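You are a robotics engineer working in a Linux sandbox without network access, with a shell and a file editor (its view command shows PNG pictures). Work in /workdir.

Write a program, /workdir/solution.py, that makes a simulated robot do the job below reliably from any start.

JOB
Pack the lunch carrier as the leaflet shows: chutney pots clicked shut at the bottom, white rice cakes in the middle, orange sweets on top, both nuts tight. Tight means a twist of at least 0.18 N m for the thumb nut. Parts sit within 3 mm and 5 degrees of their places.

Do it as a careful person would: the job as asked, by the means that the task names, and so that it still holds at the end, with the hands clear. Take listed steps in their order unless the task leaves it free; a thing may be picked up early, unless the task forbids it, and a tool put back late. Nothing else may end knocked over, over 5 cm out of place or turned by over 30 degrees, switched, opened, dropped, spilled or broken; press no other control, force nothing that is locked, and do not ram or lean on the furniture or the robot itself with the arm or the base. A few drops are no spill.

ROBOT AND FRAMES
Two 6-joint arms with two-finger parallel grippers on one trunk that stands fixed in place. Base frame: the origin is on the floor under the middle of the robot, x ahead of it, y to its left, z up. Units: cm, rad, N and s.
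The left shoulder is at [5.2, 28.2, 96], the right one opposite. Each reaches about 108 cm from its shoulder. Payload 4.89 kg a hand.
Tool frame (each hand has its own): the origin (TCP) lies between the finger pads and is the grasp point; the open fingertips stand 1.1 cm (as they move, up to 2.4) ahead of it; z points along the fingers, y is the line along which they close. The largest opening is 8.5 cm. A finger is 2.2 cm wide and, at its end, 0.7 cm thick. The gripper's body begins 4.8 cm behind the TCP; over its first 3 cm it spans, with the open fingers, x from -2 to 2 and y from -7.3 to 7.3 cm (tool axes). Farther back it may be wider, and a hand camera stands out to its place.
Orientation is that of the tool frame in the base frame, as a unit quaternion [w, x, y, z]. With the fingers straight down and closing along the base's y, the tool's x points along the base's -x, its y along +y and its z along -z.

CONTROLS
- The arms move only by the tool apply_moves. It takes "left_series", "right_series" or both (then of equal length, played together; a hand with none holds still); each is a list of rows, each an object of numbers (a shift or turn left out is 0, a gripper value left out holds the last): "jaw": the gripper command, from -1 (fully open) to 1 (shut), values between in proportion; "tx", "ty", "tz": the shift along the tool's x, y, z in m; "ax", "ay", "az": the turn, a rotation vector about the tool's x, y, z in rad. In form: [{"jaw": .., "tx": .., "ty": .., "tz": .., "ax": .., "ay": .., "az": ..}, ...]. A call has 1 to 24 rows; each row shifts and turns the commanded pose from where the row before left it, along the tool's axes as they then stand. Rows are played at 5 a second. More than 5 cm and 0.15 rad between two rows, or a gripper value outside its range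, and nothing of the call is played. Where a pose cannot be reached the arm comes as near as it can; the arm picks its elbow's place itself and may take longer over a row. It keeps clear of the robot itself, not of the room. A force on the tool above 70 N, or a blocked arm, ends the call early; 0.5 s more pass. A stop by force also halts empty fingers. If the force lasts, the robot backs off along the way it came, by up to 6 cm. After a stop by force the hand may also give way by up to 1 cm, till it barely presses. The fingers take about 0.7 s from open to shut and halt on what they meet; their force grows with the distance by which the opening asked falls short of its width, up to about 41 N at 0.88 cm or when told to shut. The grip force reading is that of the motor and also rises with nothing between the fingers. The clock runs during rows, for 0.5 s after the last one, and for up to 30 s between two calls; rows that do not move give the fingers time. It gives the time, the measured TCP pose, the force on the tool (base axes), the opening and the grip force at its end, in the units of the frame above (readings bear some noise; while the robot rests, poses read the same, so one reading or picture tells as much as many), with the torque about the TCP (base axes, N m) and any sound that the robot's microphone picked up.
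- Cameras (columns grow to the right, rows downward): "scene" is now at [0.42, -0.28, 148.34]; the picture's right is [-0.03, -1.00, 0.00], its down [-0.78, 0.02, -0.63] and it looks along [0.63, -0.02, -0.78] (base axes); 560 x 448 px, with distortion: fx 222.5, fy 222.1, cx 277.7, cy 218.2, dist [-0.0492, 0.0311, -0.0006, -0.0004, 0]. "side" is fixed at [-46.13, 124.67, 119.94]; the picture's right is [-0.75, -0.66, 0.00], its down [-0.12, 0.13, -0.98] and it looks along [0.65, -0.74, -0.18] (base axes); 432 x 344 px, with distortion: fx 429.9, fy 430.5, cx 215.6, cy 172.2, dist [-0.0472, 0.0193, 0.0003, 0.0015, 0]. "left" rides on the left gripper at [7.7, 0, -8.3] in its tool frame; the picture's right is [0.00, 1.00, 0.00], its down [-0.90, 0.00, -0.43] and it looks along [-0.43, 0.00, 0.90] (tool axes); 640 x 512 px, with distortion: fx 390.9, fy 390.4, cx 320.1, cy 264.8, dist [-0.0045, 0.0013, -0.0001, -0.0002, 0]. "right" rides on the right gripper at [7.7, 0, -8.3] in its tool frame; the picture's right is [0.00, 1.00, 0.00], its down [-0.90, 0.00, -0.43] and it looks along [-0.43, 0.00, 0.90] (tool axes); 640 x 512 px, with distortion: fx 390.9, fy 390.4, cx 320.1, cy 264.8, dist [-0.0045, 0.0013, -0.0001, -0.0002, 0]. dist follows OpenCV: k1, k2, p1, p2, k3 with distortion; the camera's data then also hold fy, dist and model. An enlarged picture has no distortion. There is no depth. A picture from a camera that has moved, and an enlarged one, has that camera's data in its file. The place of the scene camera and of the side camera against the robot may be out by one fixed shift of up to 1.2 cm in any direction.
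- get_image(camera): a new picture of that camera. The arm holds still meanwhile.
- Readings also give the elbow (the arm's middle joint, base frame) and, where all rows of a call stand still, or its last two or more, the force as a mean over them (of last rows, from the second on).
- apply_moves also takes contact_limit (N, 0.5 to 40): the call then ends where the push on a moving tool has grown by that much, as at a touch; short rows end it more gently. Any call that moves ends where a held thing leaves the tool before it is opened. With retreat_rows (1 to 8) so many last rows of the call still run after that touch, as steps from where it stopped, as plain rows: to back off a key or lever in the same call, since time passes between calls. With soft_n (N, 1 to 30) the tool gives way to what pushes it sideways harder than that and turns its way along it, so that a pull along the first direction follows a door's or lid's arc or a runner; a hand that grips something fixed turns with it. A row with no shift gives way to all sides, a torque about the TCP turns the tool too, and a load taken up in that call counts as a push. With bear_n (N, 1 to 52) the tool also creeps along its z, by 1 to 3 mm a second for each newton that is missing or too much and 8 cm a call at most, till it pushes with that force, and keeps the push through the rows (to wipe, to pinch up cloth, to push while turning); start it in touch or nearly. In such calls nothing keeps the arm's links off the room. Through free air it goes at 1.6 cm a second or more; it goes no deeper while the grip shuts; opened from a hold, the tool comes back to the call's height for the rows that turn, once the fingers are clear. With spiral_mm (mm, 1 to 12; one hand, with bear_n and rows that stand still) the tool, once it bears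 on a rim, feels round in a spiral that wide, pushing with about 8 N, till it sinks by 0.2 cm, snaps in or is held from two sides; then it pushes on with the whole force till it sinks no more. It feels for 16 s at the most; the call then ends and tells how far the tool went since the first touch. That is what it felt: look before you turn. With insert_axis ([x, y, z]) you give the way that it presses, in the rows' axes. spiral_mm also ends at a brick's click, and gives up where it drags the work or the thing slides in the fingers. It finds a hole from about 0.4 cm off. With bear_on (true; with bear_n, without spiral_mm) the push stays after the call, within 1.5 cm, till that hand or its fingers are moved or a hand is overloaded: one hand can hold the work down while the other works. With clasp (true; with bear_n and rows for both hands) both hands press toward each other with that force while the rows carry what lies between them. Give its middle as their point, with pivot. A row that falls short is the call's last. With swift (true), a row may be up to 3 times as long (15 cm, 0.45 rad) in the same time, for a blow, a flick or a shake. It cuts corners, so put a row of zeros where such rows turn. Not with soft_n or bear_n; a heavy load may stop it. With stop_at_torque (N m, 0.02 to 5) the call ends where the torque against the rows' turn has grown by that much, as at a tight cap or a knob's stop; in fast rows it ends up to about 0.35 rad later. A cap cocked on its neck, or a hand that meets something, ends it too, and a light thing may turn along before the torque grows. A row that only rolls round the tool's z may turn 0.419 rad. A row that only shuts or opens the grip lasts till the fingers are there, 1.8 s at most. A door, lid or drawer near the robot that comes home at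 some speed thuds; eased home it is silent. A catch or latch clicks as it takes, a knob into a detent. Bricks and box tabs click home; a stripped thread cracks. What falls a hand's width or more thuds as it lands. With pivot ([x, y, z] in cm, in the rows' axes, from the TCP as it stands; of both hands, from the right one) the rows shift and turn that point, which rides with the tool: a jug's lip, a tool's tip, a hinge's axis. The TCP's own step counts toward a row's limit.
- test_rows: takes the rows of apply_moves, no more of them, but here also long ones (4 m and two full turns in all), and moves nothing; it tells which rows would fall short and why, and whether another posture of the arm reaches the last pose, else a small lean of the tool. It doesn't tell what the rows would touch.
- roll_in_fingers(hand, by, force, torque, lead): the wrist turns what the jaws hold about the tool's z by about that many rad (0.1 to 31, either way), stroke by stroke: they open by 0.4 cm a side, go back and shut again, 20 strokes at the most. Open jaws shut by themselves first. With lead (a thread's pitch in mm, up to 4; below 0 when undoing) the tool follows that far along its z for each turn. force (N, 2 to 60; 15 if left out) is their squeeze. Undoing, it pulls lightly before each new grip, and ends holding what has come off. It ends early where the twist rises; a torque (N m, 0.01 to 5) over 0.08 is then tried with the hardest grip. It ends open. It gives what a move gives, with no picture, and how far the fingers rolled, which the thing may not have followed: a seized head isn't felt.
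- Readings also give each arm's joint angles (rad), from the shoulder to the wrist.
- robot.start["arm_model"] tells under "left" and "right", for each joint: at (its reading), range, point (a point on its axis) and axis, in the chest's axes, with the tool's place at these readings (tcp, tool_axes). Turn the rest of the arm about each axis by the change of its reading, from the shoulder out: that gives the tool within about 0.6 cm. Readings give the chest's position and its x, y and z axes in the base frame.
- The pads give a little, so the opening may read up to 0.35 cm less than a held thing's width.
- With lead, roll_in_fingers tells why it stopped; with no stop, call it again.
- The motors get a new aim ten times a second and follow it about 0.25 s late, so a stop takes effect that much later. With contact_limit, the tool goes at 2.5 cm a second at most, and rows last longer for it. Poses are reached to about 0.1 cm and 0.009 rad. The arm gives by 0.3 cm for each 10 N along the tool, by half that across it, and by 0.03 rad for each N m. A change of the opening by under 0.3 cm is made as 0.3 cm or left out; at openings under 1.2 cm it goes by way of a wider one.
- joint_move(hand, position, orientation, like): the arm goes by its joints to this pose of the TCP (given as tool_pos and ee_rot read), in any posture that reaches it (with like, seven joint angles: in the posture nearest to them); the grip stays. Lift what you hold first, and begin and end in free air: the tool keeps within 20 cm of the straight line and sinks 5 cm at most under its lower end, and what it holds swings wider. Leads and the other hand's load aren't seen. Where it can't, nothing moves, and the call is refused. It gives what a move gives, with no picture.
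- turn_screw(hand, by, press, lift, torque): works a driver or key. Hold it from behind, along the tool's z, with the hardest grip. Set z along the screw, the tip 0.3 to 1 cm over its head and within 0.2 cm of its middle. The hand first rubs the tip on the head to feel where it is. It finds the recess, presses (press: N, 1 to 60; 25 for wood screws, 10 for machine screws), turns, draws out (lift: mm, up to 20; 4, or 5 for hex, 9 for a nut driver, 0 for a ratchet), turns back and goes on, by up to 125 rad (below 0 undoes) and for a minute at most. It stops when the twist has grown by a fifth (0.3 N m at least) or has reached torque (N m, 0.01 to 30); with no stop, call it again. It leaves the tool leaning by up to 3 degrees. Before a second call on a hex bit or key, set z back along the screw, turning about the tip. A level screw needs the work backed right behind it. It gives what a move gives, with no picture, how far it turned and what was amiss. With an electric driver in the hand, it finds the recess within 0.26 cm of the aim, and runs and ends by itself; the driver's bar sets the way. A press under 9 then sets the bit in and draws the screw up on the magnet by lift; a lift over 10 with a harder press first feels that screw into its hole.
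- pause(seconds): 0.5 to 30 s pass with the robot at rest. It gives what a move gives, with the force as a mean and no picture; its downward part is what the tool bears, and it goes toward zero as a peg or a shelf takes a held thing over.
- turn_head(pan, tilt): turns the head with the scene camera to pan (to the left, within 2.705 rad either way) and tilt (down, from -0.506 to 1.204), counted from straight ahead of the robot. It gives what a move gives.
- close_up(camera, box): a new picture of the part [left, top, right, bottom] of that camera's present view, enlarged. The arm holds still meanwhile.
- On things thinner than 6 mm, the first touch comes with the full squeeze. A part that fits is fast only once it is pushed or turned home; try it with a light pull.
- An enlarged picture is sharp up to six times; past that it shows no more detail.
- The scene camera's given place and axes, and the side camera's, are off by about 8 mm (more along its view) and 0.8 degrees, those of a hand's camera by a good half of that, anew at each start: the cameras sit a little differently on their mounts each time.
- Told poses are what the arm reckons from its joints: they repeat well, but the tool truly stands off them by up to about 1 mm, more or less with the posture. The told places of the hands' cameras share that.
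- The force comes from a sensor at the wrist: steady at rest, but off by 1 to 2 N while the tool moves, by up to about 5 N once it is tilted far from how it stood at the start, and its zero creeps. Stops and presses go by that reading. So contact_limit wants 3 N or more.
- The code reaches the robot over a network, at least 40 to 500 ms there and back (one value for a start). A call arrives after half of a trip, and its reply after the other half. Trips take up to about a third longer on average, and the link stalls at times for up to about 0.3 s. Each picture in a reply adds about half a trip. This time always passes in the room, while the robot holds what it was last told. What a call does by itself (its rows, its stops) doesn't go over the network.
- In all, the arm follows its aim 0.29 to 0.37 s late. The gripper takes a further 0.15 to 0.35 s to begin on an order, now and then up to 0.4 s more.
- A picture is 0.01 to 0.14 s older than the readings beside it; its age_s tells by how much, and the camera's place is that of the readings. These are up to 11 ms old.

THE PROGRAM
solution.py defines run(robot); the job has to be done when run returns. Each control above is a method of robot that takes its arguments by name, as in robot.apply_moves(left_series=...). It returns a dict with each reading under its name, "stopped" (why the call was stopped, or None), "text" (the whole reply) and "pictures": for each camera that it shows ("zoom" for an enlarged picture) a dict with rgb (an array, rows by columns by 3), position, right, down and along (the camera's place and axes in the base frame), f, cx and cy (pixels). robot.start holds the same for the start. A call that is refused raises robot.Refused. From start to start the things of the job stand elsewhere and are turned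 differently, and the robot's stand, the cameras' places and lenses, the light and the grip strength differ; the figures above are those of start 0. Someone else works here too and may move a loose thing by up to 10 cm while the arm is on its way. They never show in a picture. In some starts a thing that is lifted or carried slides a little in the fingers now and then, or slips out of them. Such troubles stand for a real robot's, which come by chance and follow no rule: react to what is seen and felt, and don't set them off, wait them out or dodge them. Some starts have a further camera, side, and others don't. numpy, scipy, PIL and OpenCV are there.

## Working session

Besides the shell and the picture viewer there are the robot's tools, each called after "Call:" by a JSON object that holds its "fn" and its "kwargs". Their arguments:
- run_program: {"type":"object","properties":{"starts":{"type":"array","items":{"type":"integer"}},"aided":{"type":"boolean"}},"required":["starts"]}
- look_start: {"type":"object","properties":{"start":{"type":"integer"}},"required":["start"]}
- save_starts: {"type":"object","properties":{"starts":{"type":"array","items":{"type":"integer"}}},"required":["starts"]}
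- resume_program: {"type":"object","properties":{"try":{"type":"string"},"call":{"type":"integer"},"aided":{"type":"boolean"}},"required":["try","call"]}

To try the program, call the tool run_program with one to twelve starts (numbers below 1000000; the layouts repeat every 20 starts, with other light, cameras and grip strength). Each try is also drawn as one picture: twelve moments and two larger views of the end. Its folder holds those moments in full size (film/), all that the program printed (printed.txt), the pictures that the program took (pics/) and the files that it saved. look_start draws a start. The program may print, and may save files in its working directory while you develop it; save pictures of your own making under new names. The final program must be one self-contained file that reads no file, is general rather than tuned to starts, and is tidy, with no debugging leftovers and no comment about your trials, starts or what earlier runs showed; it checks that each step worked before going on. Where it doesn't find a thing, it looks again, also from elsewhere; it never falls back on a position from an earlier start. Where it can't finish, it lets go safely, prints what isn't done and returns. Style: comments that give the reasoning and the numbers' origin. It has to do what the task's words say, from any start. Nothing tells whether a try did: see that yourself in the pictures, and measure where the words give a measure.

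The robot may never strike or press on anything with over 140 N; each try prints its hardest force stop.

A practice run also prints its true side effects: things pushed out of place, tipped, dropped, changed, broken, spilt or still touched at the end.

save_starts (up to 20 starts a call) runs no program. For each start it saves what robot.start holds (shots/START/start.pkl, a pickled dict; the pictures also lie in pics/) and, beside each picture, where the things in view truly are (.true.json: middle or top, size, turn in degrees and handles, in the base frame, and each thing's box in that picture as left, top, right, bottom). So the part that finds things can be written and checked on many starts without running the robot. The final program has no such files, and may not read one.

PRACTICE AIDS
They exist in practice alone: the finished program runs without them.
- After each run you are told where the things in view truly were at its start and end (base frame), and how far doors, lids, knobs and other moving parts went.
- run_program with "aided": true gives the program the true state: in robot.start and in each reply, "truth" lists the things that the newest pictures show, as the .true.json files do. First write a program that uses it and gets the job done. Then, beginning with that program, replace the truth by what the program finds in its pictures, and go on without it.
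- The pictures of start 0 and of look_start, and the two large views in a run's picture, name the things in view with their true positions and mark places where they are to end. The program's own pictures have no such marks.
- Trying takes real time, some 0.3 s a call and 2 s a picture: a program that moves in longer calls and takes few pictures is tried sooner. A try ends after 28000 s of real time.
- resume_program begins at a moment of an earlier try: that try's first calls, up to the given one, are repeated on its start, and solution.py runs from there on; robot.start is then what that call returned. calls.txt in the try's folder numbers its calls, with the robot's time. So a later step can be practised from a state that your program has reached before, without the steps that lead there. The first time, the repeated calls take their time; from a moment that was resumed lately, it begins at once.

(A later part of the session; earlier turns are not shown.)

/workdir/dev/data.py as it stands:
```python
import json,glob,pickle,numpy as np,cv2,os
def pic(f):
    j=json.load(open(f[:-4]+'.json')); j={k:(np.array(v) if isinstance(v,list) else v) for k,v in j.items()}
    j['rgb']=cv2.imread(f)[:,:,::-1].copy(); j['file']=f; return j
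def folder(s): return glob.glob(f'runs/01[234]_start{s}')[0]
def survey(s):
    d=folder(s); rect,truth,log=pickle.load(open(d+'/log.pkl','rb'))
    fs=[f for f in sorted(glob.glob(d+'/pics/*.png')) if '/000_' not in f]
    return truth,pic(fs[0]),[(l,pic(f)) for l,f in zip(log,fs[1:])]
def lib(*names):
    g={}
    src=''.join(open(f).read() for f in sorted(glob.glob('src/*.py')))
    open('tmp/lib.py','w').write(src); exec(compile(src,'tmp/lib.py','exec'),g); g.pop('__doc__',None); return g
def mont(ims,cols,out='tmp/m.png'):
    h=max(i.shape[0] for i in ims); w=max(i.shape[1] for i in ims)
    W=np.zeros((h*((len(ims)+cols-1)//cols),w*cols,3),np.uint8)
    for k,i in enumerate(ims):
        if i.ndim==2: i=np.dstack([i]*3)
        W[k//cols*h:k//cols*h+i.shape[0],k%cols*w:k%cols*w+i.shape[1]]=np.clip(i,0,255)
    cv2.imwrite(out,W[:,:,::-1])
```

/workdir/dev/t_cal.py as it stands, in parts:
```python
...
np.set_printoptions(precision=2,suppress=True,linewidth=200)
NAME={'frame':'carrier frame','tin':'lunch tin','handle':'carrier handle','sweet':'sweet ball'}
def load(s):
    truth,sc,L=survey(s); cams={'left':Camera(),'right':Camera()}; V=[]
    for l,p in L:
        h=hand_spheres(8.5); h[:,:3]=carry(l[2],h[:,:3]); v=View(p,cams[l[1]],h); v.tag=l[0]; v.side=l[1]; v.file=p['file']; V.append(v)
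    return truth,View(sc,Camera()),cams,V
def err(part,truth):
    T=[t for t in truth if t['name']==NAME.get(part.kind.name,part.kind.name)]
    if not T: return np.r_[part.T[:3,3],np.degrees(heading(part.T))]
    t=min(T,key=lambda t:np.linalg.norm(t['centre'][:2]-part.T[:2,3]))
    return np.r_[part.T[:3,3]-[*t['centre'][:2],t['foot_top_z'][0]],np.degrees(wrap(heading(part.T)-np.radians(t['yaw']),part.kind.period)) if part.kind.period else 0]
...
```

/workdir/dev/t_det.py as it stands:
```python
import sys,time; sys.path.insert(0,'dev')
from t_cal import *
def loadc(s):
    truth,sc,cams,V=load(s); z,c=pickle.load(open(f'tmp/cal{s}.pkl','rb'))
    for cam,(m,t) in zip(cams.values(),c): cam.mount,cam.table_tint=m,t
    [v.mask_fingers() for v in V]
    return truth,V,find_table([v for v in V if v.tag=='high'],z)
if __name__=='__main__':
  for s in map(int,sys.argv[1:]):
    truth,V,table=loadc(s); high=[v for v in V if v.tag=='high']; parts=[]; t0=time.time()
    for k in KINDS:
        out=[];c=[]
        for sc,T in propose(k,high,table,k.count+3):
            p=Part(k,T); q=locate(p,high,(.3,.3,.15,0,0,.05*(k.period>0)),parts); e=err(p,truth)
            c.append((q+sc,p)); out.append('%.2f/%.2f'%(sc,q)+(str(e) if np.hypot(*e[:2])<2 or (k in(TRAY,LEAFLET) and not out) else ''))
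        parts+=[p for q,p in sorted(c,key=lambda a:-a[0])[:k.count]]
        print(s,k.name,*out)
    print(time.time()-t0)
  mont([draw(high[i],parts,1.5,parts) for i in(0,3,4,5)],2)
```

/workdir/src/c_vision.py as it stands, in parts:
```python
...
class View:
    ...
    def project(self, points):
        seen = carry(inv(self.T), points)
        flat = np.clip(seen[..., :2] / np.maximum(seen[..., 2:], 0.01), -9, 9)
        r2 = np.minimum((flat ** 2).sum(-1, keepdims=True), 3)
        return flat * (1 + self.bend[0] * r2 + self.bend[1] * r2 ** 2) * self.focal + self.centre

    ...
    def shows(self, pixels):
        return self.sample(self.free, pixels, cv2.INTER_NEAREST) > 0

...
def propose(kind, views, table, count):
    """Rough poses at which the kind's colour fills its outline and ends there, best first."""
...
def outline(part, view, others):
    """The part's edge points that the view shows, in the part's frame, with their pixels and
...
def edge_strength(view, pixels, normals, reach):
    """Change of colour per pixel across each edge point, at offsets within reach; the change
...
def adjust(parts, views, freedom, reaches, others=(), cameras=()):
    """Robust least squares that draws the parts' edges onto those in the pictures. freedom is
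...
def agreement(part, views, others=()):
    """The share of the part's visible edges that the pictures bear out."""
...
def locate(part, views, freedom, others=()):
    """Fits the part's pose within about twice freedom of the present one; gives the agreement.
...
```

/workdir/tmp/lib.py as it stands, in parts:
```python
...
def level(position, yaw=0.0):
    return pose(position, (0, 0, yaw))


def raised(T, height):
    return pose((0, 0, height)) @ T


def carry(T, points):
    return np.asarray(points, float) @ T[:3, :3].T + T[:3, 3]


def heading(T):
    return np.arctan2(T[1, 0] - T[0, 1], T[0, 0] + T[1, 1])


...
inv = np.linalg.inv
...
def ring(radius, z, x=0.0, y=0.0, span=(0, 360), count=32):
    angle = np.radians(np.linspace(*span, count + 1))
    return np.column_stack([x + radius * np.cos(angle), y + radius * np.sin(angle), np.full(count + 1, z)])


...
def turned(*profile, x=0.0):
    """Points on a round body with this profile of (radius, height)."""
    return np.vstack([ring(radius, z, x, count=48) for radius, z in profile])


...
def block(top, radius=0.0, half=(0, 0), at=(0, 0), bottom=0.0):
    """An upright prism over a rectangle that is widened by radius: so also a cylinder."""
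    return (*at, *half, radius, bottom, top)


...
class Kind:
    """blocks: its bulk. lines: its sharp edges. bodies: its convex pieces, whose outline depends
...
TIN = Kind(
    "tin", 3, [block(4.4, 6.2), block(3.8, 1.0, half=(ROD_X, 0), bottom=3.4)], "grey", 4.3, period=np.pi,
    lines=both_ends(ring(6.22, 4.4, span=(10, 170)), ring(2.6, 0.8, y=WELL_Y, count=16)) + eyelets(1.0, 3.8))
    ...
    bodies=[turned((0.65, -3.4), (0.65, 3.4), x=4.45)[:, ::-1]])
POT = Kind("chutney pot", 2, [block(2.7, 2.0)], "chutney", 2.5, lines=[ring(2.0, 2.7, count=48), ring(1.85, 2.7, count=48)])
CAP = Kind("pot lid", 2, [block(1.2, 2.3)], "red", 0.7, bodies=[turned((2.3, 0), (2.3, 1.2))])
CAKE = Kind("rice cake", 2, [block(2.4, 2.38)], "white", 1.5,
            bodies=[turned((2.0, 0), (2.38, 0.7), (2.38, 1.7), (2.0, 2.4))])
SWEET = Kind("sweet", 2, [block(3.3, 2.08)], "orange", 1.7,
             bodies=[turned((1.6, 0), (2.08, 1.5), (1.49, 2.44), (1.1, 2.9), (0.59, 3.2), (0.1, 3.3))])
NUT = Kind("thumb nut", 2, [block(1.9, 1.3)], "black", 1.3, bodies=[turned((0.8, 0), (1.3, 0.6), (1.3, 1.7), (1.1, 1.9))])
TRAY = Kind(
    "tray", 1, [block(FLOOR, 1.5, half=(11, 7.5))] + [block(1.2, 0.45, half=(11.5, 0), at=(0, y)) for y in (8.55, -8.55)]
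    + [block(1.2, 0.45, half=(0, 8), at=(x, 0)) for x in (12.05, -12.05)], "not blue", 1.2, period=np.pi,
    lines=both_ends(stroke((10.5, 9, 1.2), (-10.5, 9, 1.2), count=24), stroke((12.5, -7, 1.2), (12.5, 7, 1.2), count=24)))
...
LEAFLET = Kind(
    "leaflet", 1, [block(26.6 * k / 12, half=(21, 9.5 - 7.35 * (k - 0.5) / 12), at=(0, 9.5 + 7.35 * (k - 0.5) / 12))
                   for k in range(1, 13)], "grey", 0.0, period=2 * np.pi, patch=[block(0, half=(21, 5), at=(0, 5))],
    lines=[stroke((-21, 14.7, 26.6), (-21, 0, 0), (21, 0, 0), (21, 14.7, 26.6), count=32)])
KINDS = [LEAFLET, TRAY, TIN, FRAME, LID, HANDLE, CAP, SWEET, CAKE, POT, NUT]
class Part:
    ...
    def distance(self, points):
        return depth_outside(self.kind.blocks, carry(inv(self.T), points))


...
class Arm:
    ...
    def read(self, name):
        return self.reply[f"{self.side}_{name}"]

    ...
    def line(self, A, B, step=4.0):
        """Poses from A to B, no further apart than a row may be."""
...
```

View /workdir/tmp/m.png

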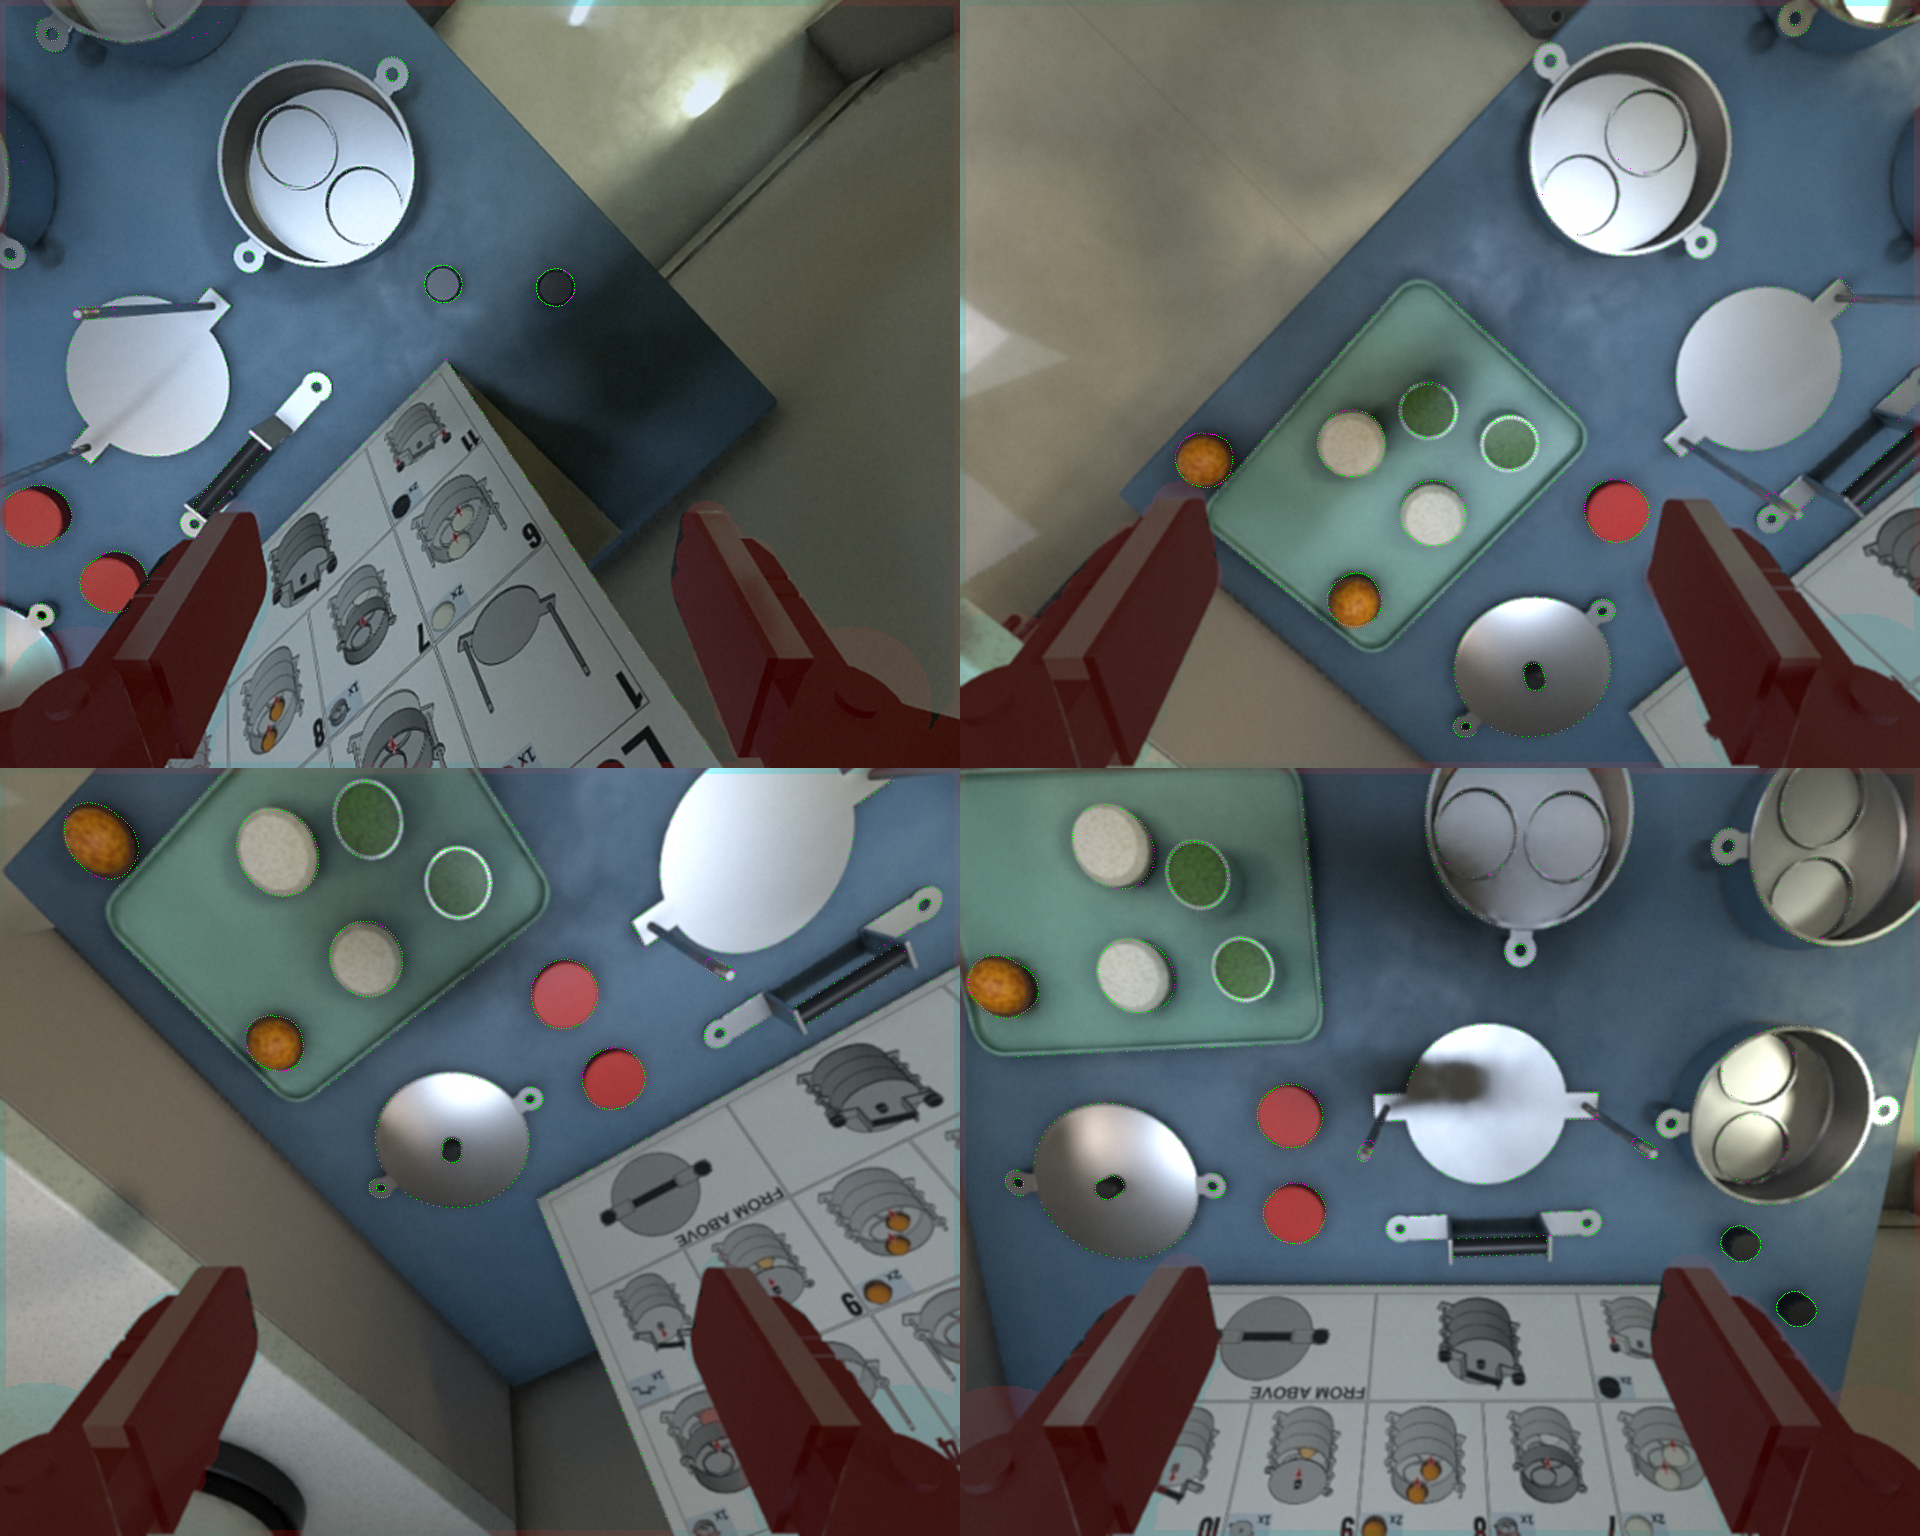

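```bash
cd /workdir && cat > tmp/t.py <<'E'
import sys,time,copy; sys.path.insert(0,'dev')
from t_det import *
for s in map(int,sys.argv[1:]):
    truth,V,table=loadc(s); high=[v for v in V if v.tag=='high']; parts=[]; line=[]
    for k in KINDS:
        c=[]
        for sc,T in propose(k,high,table,k.count+3):
            if k.radius<3 and parts[1].distance(T[:3,3])<0.2: T=raised(T,.4)
            p=Part(k,T); q=locate(p,high,(.3,.3,0,0,0,.05*(k.period>0)),parts); e=err(p,truth)
            c.append((q+sc,p,sc,q,np.hypot(*e[:2])))
        c.sort(key=lambda a:-a[0]); good=c[:k.count]; parts+=[a[1] for a in good]
        line.append('%s %.2f/%.2f'%(k.name[-5:],min(a[2] for a in good),min(a[3] for a in good))+('>%.2f/%.2f'%c[k.count][2:4] if len(c)>k.count and c[k.count][3]>.4 else '')+(' BAD' if len(good)<k.count or (k not in(TRAY,LEAFLET) and max(a[4] for a in good)>.4) else ''))
    print(s,'|'.join(line))
    o=[]
    for side in('left','right'):
        W=[v for v in V if v.side==side and v.tag!='low']; tins=[Part(TIN,p.T) for p in parts if p.kind is TIN]; m=W[0].camera.mount
        adjust(tins,W,(1,1,2,0,0,.2),(3,2,1.5,1.5),cameras=[W[0].camera])
        o+=[np.mean([err(t,truth)[:3] for t in tins],0),(inv(m)@W[0].camera.mount)[:3,3],round(np.mean([agreement(t,W) for t in tins]),2)]
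    print('     ',*o)
    pickle.dump(([(KINDS.index(p.kind),p.T) for p in parts]),open(f'tmp/parts{s}.pkl','wb'))
E
export OMP_NUM_THREADS=1 OPENBLAS_NUM_THREADS=1; python3 tmp/t.py $(seq 0 9) > tmp/a.txt 2>&1 & python3 tmp/t.py $(seq 10 14) 16 17 18 19 > tmp/b.txt 2>&1; wait; cat tmp/a.txt tmp/b.txt
```

```text
0 aflet 0.42/0.80>0.40/0.60|tray 0.75/0.99>0.36/0.44|tin 0.72/0.85|frame 0.79/0.78|r lid 0.88/0.97|andle 0.76/0.93|t lid 0.83/0.85|sweet 0.82/0.62| cake 0.88/0.63>0.39/0.41|y pot 0.41/0.89|b nut 0.72/0.90
      [-0.   -0.04  0.08] [ 0.02  0.04 -0.04] 0.85 [ 0.   -0.02  0.02] [-0.01  0.    0.01] 0.82
1 aflet 0.44/0.68>0.40/0.57|tray 0.80/0.91|tin 0.73/0.80|frame 0.80/0.76|r lid 0.83/0.96|andle 0.71/0.93>0.40/0.42|t lid 0.83/0.84|sweet 0.84/0.40| cake 0.89/0.66|y pot 0.45/0.97|b nut 0.81/0.85
      [-0.01  0.03 -0.03] [-0.   -0.03  0.02] 0.84 [-0.01  0.02  0.  ] [ 0.01 -0.01 -0.01] 0.85
2 aflet 0.40/0.66>0.40/0.61|tray 0.75/0.98>0.39/0.43|tin 0.75/0.87|frame 0.81/0.79|r lid 0.86/0.97|andle 0.70/0.92|t lid 0.81/0.82|sweet 0.78/0.70| cake 0.89/0.62>0.40/0.46|y pot 0.42/0.95|b nut 0.74/0.82
      [-0.01 -0.03  0.05] [ 0.01  0.05 -0.05] 0.84 [0.01 0.06 0.03] [-0.   -0.   -0.06] 0.81
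3 aflet 0.40/0.80>0.40/0.58|tray 0.83/0.91|tin 0.73/0.85|frame 0.82/0.74|r lid 0.84/0.97|andle 0.68/0.94|t lid 0.81/0.87|sweet 0.83/0.57| cake 0.88/0.68>0.41/0.42|y pot 0.47/0.99|b nut 0.79/0.79
      [0.05 0.   0.04] [ 0.02  0.01 -0.03] 0.86 [0.02 0.04 0.02] [-0.01  0.01 -0.01] 0.83
4 aflet 0.40/0.71>0.42/0.61|tray 0.79/0.90>0.40/0.42|tin 0.79/0.86|frame 0.82/0.79|r lid 0.84/0.96|andle 0.78/0.92|t lid 0.80/0.85|sweet 0.81/0.77| cake 0.81/0.63|y pot 0.40/0.98|b nut 0.74/0.84
      [-0.12 -0.01 -0.02] [-0.02 -0.02  0.09] 0.86 [-0.02 -0.04  0.06] [ 0.02 -0.01 -0.01] 0.86
5 aflet 0.38/0.65>0.39/0.58|tray 0.74/0.88|tin 0.52/0.84|frame 0.81/0.76|r lid 0.87/0.96|andle 0.66/0.90|t lid 0.81/0.82|sweet 0.82/0.78| cake 0.88/0.63|y pot 0.39/0.83|b nut 0.69/0.65
      [-0.14 -0.01 -0.07] [0.1  0.05 0.03] 0.82 [-0.04 -0.01 -0.05] [-0.01 -0.04 -0.01] 0.84
6 aflet 0.42/0.77>0.42/0.62|tray 0.81/0.89>0.44/0.47|tin 0.67/0.87|frame 0.81/0.77|r lid 0.86/0.95|andle 0.72/0.92|t lid 0.83/0.88|sweet 0.82/0.88| cake 0.84/0.63>0.41/0.43|y pot 0.45/0.93|b nut 0.67/0.89
      [ 0.01  0.04 -0.04] [-0.05 -0.01  0.06] 0.88 [ 0.08 -0.06  0.04] [ 0.06 -0.01 -0.06] 0.87
7 aflet 0.40/0.70>0.42/0.58|tray 0.78/0.84|tin 0.47/0.82|frame 0.80/0.75|r lid 0.85/0.98|andle 0.67/0.94>0.39/0.45|t lid 0.83/0.82|sweet 0.80/0.53| cake 0.90/0.59|y pot 0.50/0.82|b nut 0.70/0.90
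      [ 0.01  0.   -0.01] [-0.01 -0.02  0.01] 0.86 [ 0.02 -0.02  0.01] [0.01 0.   0.  ] 0.81
8 aflet 0.42/0.78>0.40/0.62|tray 0.81/0.97>0.43/0.41|tin 0.78/0.87|frame 0.82/0.79|r lid 0.89/0.97|andle 0.66/0.93|t lid 0.82/0.86|sweet 0.80/0.84| cake 0.87/0.64|y pot 0.50/0.94|b nut 0.63/0.85
      [-0.06 -0.04 -0.  ] [-0.01 -0.01  0.02] 0.86 [-0.05 -0.06  0.01] [ 0. -0.  0.] 0.84
9 aflet 0.43/0.82>0.40/0.59|tray 0.76/0.92>0.31/0.48|tin 0.63/0.86|frame 0.84/0.81|r lid 0.86/0.96|andle 0.76/0.92|t lid 0.85/0.81|sweet 0.81/0.65| cake 0.85/0.57|y pot 0.41/0.94|b nut 0.69/0.69
      [-0.   -0.01 -0.01] [ 0.   -0.03  0.04] 0.86 [ 0.02 -0.01  0.07] [ 0.01  0.02 -0.04] 0.86
10 aflet 0.41/0.79>0.39/0.57|tray 0.77/0.95>0.34/0.49|tin 0.71/0.83|frame 0.82/0.81|r lid 0.86/0.97|andle 0.71/0.93|t lid 0.80/0.85|sweet 0.83/0.60| cake 0.88/0.69>0.36/0.43|y pot 0.51/1.00|b nut 0.81/0.68
      [-0.03 -0.01 -0.02] [-0.01 -0.02  0.03] 0.81 [-0.03 -0.02  0.04] [ 0.    0.02 -0.03] 0.83
11 aflet 0.38/0.62>0.40/0.53|tray 0.79/0.91|tin 0.75/0.84|frame 0.82/0.81|r lid 0.87/0.96|andle 0.77/0.90|t lid 0.79/0.79|sweet 0.84/0.61| cake 0.89/0.54|y pot 0.54/0.95|b nut 0.78/0.79
      [-0.06  0.11 -0.02] [ 0.04 -0.    0.01] 0.86 [-0.04  0.18  0.01] [-0.03  0.01 -0.04] 0.83
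12 aflet 0.43/0.68>0.42/0.60|tray 0.81/0.89>0.43/0.43|tin 0.74/0.86|frame 0.84/0.79|r lid 0.87/0.97|andle 0.69/0.93|t lid 0.83/0.80|sweet 0.81/0.78| cake 0.89/0.58>0.38/0.42|y pot 0.46/0.97|b nut 0.73/0.80
      [-0.    0.1  -0.05] [-0.02 -0.04  0.05] 0.85 [-0.01  0.08  0.05] [-0.    0.02 -0.03] 0.83
13 aflet 0.51/0.75>0.52/0.74|tray 0.75/0.95|tin 0.69/0.87|frame 0.83/0.77|r lid 0.82/0.96|andle 0.66/0.92|t lid 0.86/0.85|sweet 0.79/0.78| cake 0.73/0.76|y pot 0.33/0.92|b nut 0.71/0.65
      [ 0.04  0.   -0.04] [-0.01 -0.01  0.01] 0.85 [ 0.03 -0.02 -0.03] [ 0.01  0.   -0.  ] 0.85
14 aflet 0.41/0.85>0.41/0.55|tray 0.76/0.98>0.31/0.48|tin 0.78/0.81|frame 0.82/0.76|r lid 0.83/0.97|andle 0.77/0.94|t lid 0.82/0.81|sweet 0.71/0.46| cake 0.89/0.67|y pot 0.45/0.88|b nut 0.81/0.63
      [ 0.02 -0.02  0.03] [ 0.    0.   -0.04] 0.84 [-0.02  0.07  0.1 ] [-0.05  0.04 -0.08] 0.83
16 aflet 0.41/0.80>0.39/0.65|tray 0.82/0.88>0.41/0.44|tin 0.72/0.83|frame 0.82/0.81|r lid 0.83/0.96|andle 0.77/0.93|t lid 0.80/0.85|sweet 0.84/0.76| cake 0.81/0.56|y pot 0.54/0.97|b nut 0.67/0.70
      [0.02 0.05 0.04] [-0.02  0.01 -0.01] 0.85 [ 0.02  0.01 -0.01] [ 0.01 -0.02  0.03] 0.85
17 aflet 0.41/0.66>0.41/0.62|tray 0.84/0.97>0.43/0.46|tin 0.73/0.87|frame 0.80/0.78|r lid 0.86/0.96|andle 0.71/0.89|t lid 0.81/0.86|sweet 0.84/0.77| cake 0.89/0.65|y pot 0.47/0.95|b nut 0.66/0.73
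      [ 0.07 -0.12  0.01] [ 0.02  0.05 -0.11] 0.85 [-0.02  0.07  0.07] [ 0.04 -0.03 -0.16] 0.83
18 aflet 0.42/0.78>0.41/0.59|tray 0.79/0.91>0.38/0.50|tin 0.52/0.86|frame 0.82/0.73|r lid 0.84/0.98|andle 0.64/0.92|t lid 0.82/0.87|sweet 0.82/0.54| cake 0.91/0.61|y pot 0.47/0.99|b nut 0.80/0.85
      [ 0.05  0.08 -0.01] [-0.03 -0.06 -0.01] 0.88 [-0.01  0.03  0.01] [-0.01  0.01  0.02] 0.82
19 aflet 0.43/0.63>0.39/0.60|tray 0.81/0.92>0.36/0.41|tin 0.75/0.84|frame 0.81/0.78|r lid 0.86/0.98|andle 0.71/0.92|t lid 0.84/0.84|sweet 0.80/0.61| cake 0.88/0.67|y pot 0.44/0.80|b nut 0.68/0.84
      [-0.03 -0.07 -0.06] [ 0.02 -0.02  0.08] 0.85 [ 0.04 -0.08 -0.01] [ 0.04 -0.02 -0.02] 0.82
```

```bash
cd /workdir && cat > tmp/t.py <<'E'
import sys,time,copy; sys.path.insert(0,'dev')
from t_det import *
def crop(v,p,half=3.2,size=240,others=(),dots=True):
    c=carry(p.T,(0,0,p.kind.height/2)); q=v.project(c); k=size/2/(half*v.focal[0]/carry(inv(v.T),c)[2])
    M=np.array([[k,0,size/2-k*q[0]],[0,k,size/2-k*q[1]]]); im=cv2.warpAffine(v.rgb,M,(size,size),flags=cv2.INTER_CUBIC)
    _,px,n=outline(p,v,others)
    if len(px) and dots:
        for a in px[::2]: cv2.circle(im,np.rint(M@[*a,1]).astype(int).tolist(),0,(255,0,255),-1)
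    return im
if __name__=='__main__':
  ims=[]
  for s in (0,1,3,7,9,14,16,18):
    truth,V,table=loadc(s); high=[v for v in V if v.tag=='high']; parts=[Part(KINDS[i],T) for i,T in pickle.load(open(f'tmp/parts{s}.pkl','rb'))]
    for p in parts[:2]:
        q=locate(p,V,(.3,.3,.3,.02,0,.02),parts); print(s,p.kind.name,round(q,2),p.T[:3,3],np.degrees([heading(p.T),p.T[2,1]]),carry(inv(table.T),p.T[:3,3]))
    for k in(CAKE,SWEET):
        t=[t for t in truth if t['name']==NAME.get(k.name,k.name)][1]; p=Part(k,level([*t['centre'][:2],t['foot_top_z'][0]]))
        ims+=[crop(V[i],p) for i in(-2,-3)]
  mont(ims,8)
E
python3 tmp/t.py; sed -n '/^def crop/,/return im/p' tmp/t.py > dev/crop.txt
```

```text
0 leaflet 0.98 [86.06  4.03 74.55] [-45.01  -0.68] [9.96 0.09 0.52]
0 tray 0.97 [ 80.56 -29.87  73.86] [137.68  -0.08] [-18.01 -19.83  -0.16]
1 leaflet 0.98 [86.59  3.74 74.56] [-42.67  -0.88] [10.13 -0.78  0.56]
1 tray 0.97 [ 78.95 -31.04  73.8 ] [129.96  -0.15] [-19.86 -19.97  -0.2 ]
3 leaflet 0.97 [80.81  3.25 74.53] [-46.18  -0.49] [10.81 -1.87  0.53]
3 tray 0.98 [ 72.86 -31.3   73.84] [137.76  -0.29] [-19.34 -20.52  -0.16]
7 leaflet 0.98 [89.43  0.79 74.55] [-47.9   -0.81] [ 9.88 -4.52  0.54]
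7 tray 0.98 [ 81.04 -31.6   73.81] [134.56  -0.25] [-18.95 -21.49  -0.2 ]
9 leaflet 0.97 [86.08  4.07 74.58] [-45.03  -0.84] [9.83 0.17 0.54]
9 tray 1.0 [ 80.26 -30.89  73.85] [142.23  -0.05] [-19.01 -20.43  -0.18]
14 leaflet 0.97 [78.97 18.23 74.53] [-44.98  -0.66] [10.04  0.01  0.53]
14 tray 0.96 [ 71.72 -17.38  73.86] [132.04  -0.24] [-20.27 -20.05  -0.14]
16 leaflet 0.98 [82.54  7.63 74.62] [-45.03  -1.05] [9.66 0.42 0.58]
16 tray 0.97 [ 77.3  -27.7   73.85] [139.36  -0.2 ] [-19.02 -20.86  -0.19]
18 leaflet 0.99 [87.51  1.48 74.5 ] [-47.91  -0.99] [ 9.19 -2.67  0.49]
18 tray 0.95 [ 79.33 -30.6   73.81] [132.46  -0.37] [-19.28 -19.57  -0.19]
```

View /workdir/tmp/m.png

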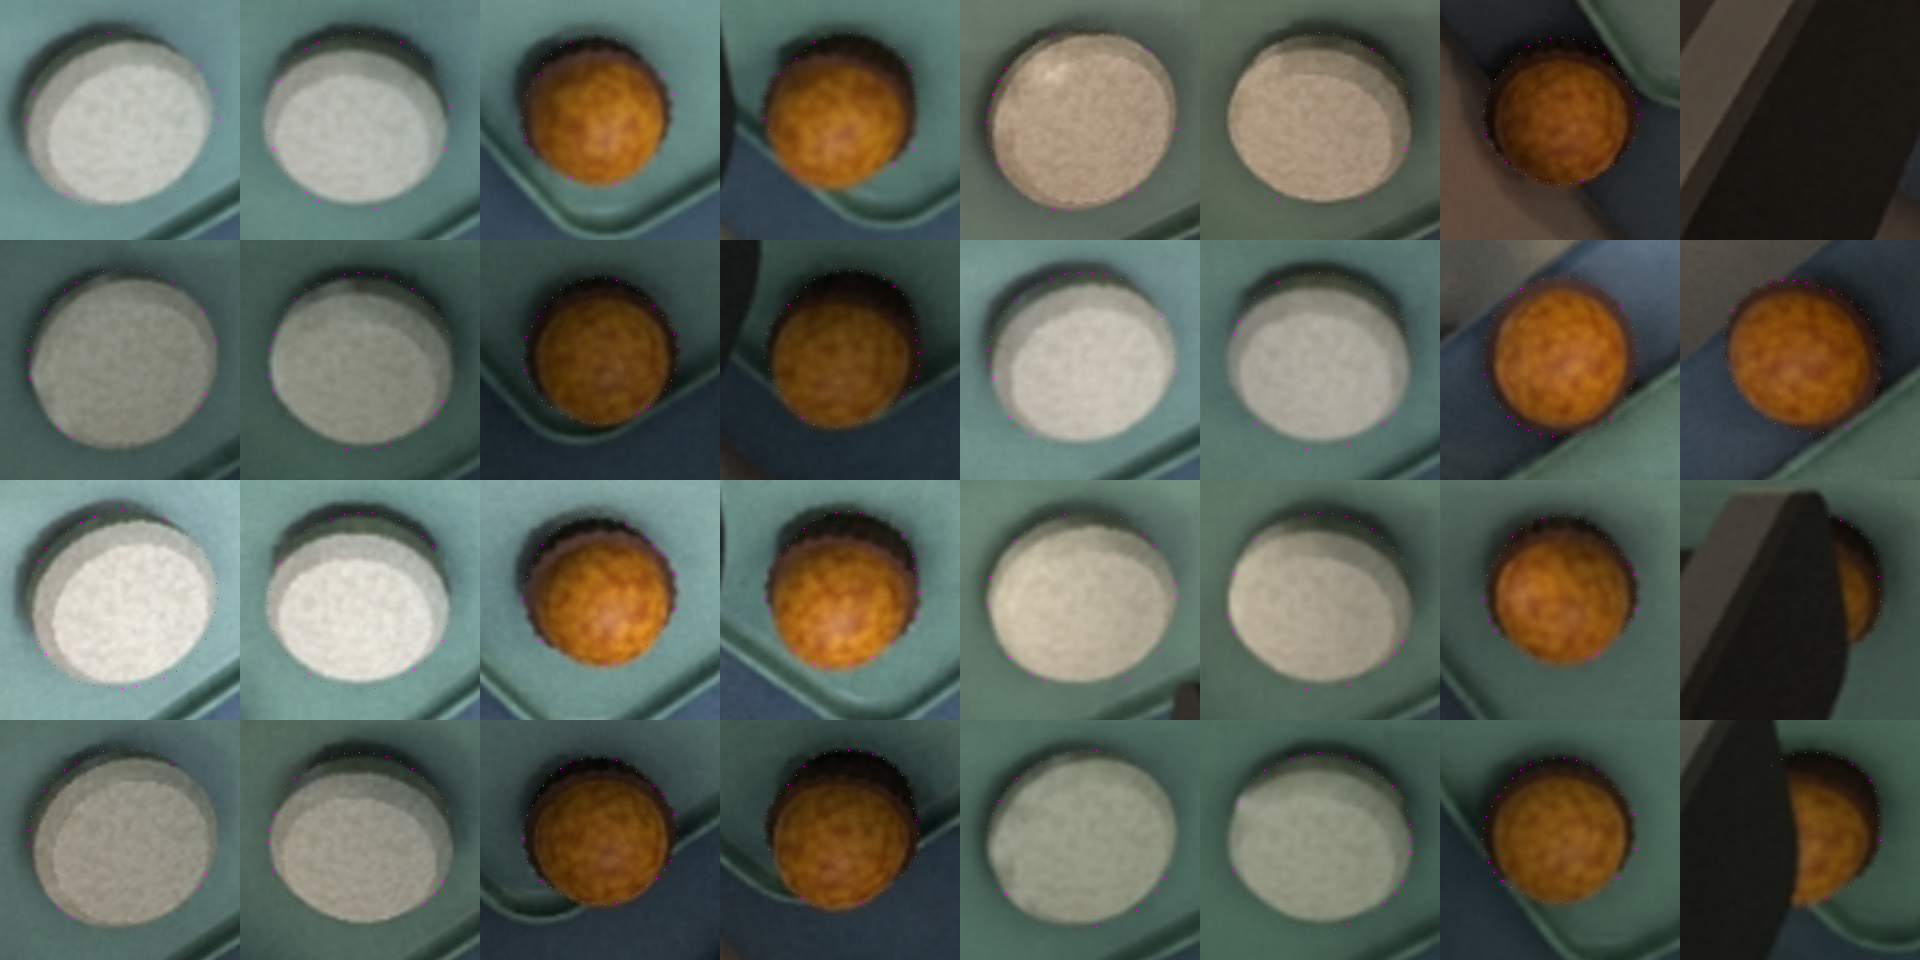

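```bash
cd /workdir && cat dev/crop.txt | python3 -c "
import sys
c=sys.stdin.read(); p='dev/t_cal.py'; s=open(p).read(); s=s.replace(\"if __name__=='__main__':\",c+\"if __name__=='__main__':\"); open(p,'w').write(s)"; rm dev/crop.txt
cat > tmp/t.py <<'E'
import sys,time,copy; sys.path.insert(0,'dev')
from t_det import *
from scipy.optimize import minimize
D=[]
for s in (0,1,3,7,9,10,14,16):
    truth,V,table=loadc(s); D.append((truth,[v for v in V if v.tag!='cal'],table.T[2,3]-74))
def ball(r,c,lo): return [(r*np.cos(a),c+r*np.sin(a)) for a in np.linspace(np.arcsin((lo-c)/r),1.45,7)]
M={'cake':('rice cake',[2.38,1.2,1.92,2.4],lambda x:dict(bodies=[turned(x[:2],x[2:])],lines=[ring(*x[2:],count=16)])),
   'ball':('sweet ball',[1.75,1.55,1.5],lambda x:dict(bodies=[turned(*ball(*x))])),
   'cup':('sweet ball',[2.05,1.5],lambda x:dict(lines=[ring(*x)])),
   'cap':('pot lid',[2.3,1.2],lambda x:dict(lines=[ring(*x)])),
   'capb':('pot lid',[2.3,1.2,2.3,0.05],lambda x:dict(bodies=[turned(x[:2],x[2:])])),
   'pot':('chutney pot',[2.0,2.7],lambda x:dict(lines=[ring(*x)])),
   'poti':('chutney pot',[1.83,2.7],lambda x:dict(lines=[ring(*x)])),
   'nut':('thumb nut',[1.28,.6,1.7,1.1],lambda x:dict(bodies=[turned((x[0],x[1]),(x[0],x[2]),(x[3],1.9))]))}
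for key in sys.argv[1:]:
    name,x0,f=M[key]; L=[]
    for truth,V,dz in D:
        for t in truth:
            if t['name']==name:
                T=level([*t['centre'][:2],t['foot_top_z'][0]+dz]); L+=[(T,v) for v in V if v.shows(v.project(carry(T,ring(3,1)))[None]).all()]
    def cost(x):
        k=Kind('',1,[block(2,2)],None,0,**f(x)); c=[]
        for T,v in L:
            _,px,n=outline(Part(k,T),v,()); g=edge_strength(v,px,n,0.3)[1].mean(1); c.append(np.sqrt(g).mean())
        return -np.mean(c)
    r=minimize(cost,x0,method='Nelder-Mead',options=dict(maxfev=130,xatol=.005)); print(key,len(L),r.x,round(r.fun,2),round(cost(x0),2))
E
export OMP_NUM_THREADS=1 OPENBLAS_NUM_THREADS=1; python3 tmp/t.py cake cup cap pot > tmp/a.txt 2>&1 & python3 tmp/t.py ball capb poti nut > tmp/b.txt 2>&1; wait; cat tmp/a.txt tmp/b.txt
```

```text
cake 107 [2.41 1.45 2.02 2.06] -4.22 -3.63
cup 70 [1.81 1.83] -4.94 -4.41
cap 128 [2.32 1.09] -6.59 -6.41
pot 126 [1.83 2.73] -5.46 -4.68
ball 70 [1.74 1.56 1.4 ] -5.41 -5.39
capb 128 [2.32 1.11 2.27 0.05] -6.28 -6.23
poti 126 [1.83 2.73] -5.46 -5.44
nut 100 [1.26 0.58 1.66 1.14] -3.36 -3.33
```

```bash
cd /workdir && cat > tmp/t.py <<'E'
import sys,time,copy; sys.path.insert(0,'dev')
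from t_det import *
ims=[]
for x in ([2.41,1.45,2.02,2.06],[2.38,1.2,1.98,2.4]):
  k=Kind('',1,[block(2.4,2.4)],None,0,lines=[ring(*x[:2],count=128),ring(*x[2:],count=128)])
  for s in (0,9):
    truth,V,table=loadc(s)
    t=[t for t in truth if t['name']=='rice cake'][1]; p=Part(k,level([*t['centre'][:2],t['foot_top_z'][0]]))
    ims+=[cv2.resize(crop(V[i],p,size=160),None,fx=2,fy=2,interpolation=0) for i in(-2,-3,-4)]
mont(ims,6)
E
python3 tmp/t.py
```

```text
(no output)
```

View /workdir/tmp/m.png

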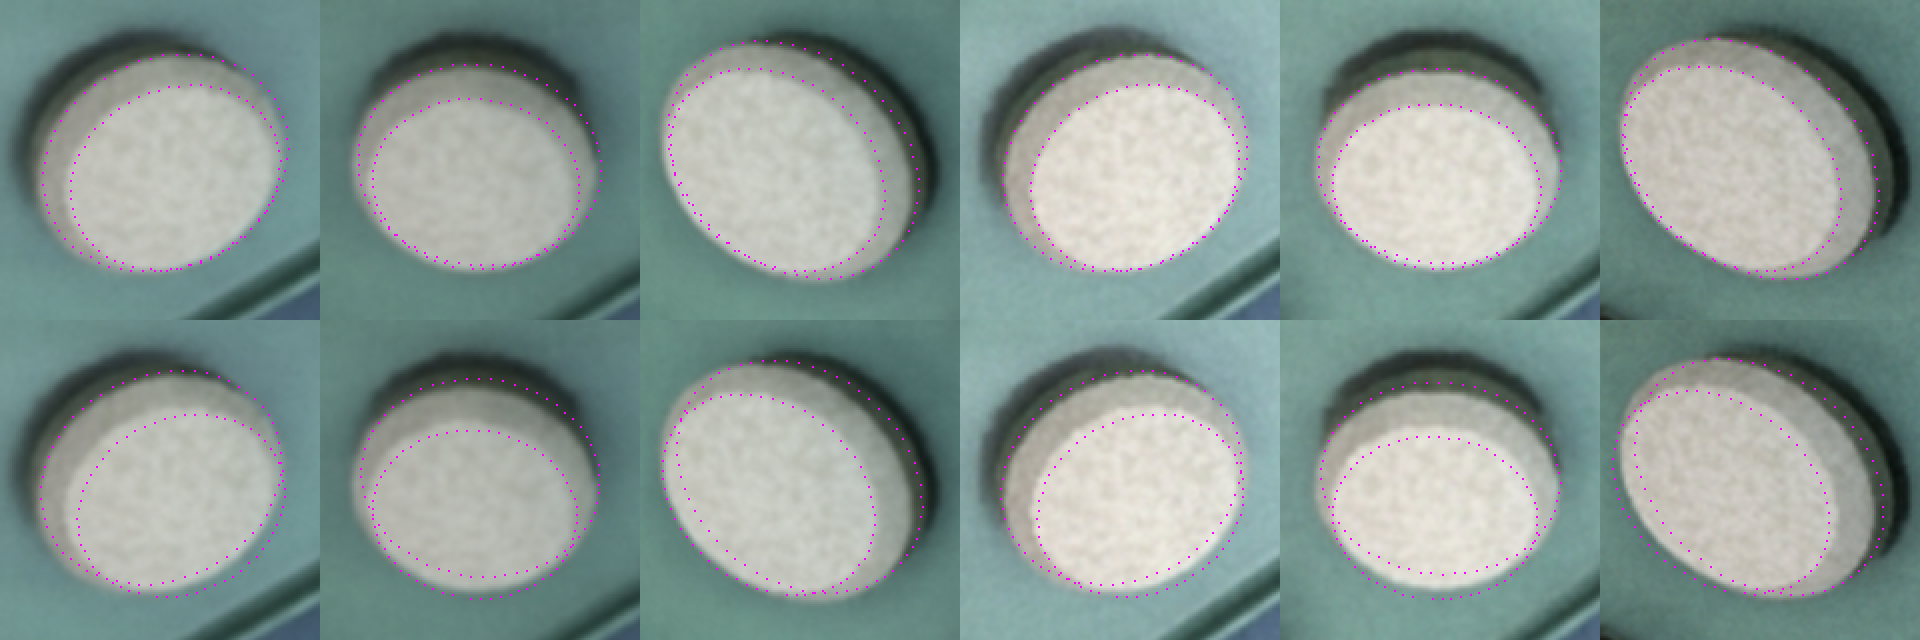

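```bash
cd /workdir && grep -n -i -B1 -A6 "carrier lid" runs/01[01]_start0/solution.py | cut -c1-220 | head -40; grep -n -i "lid" runs/01[01]_start0/printed.txt | cut -c1-200 | head
```

```text
runs/010_start0/solution.py-99-        b.go(h,F+Z*27,Rp,jaw=-1); robot.get_image(camera=h)
runs/010_start0/solution.py:100:    thread('carrier lid',[96.76,-18.93,74],-45.78,22,12,1.6,2.0,3.5)
runs/010_start0/solution.py-101-    thread('carrier handle',[78.67,4.16,74],-43.01,-43.01,0,4.6,1.2,3.5)
runs/010_start0/solution.py-102-    N=np.array([65.8,18.8,74]); R=down(d(45)); off=Z*(0.6+tip(2.6))
runs/010_start0/solution.py-103-    b.go(h,N+Z*25,R,jaw=J(3.8)); b.go(h,N+off+4*Z,R); b.play(h,[{}]);robot.get_image(camera=h); b.go(h,N+off,R,step=1)
runs/010_start0/solution.py-104-    b.play(h,[{'jaw':J(2.0)}]); b.show(h,'shut'); b.go(h,N+Z*25,R)
runs/010_start0/solution.py-105-    Q=F-7.4*u; R=down(fy)
runs/010_start0/solution.py-106-    b.go(h,Q+Z*25,R); b.go(h,Q+off+Z*15.6,R,step=1); b.play(h,[{}]); robot.get_image(camera=h); near(robot,'thumb nut',Q)
runs/010_start0/printed.txt:3:   truth ('carrier lid', [72.5, -3.2, 90.7], -45.0, 0, [89.4, 91.9])
runs/010_start0/printed.txt:5:   truth ('carrier lid', [72.5, -3.2, 88.0], -45.0, 0, [86.8, 89.2])
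```

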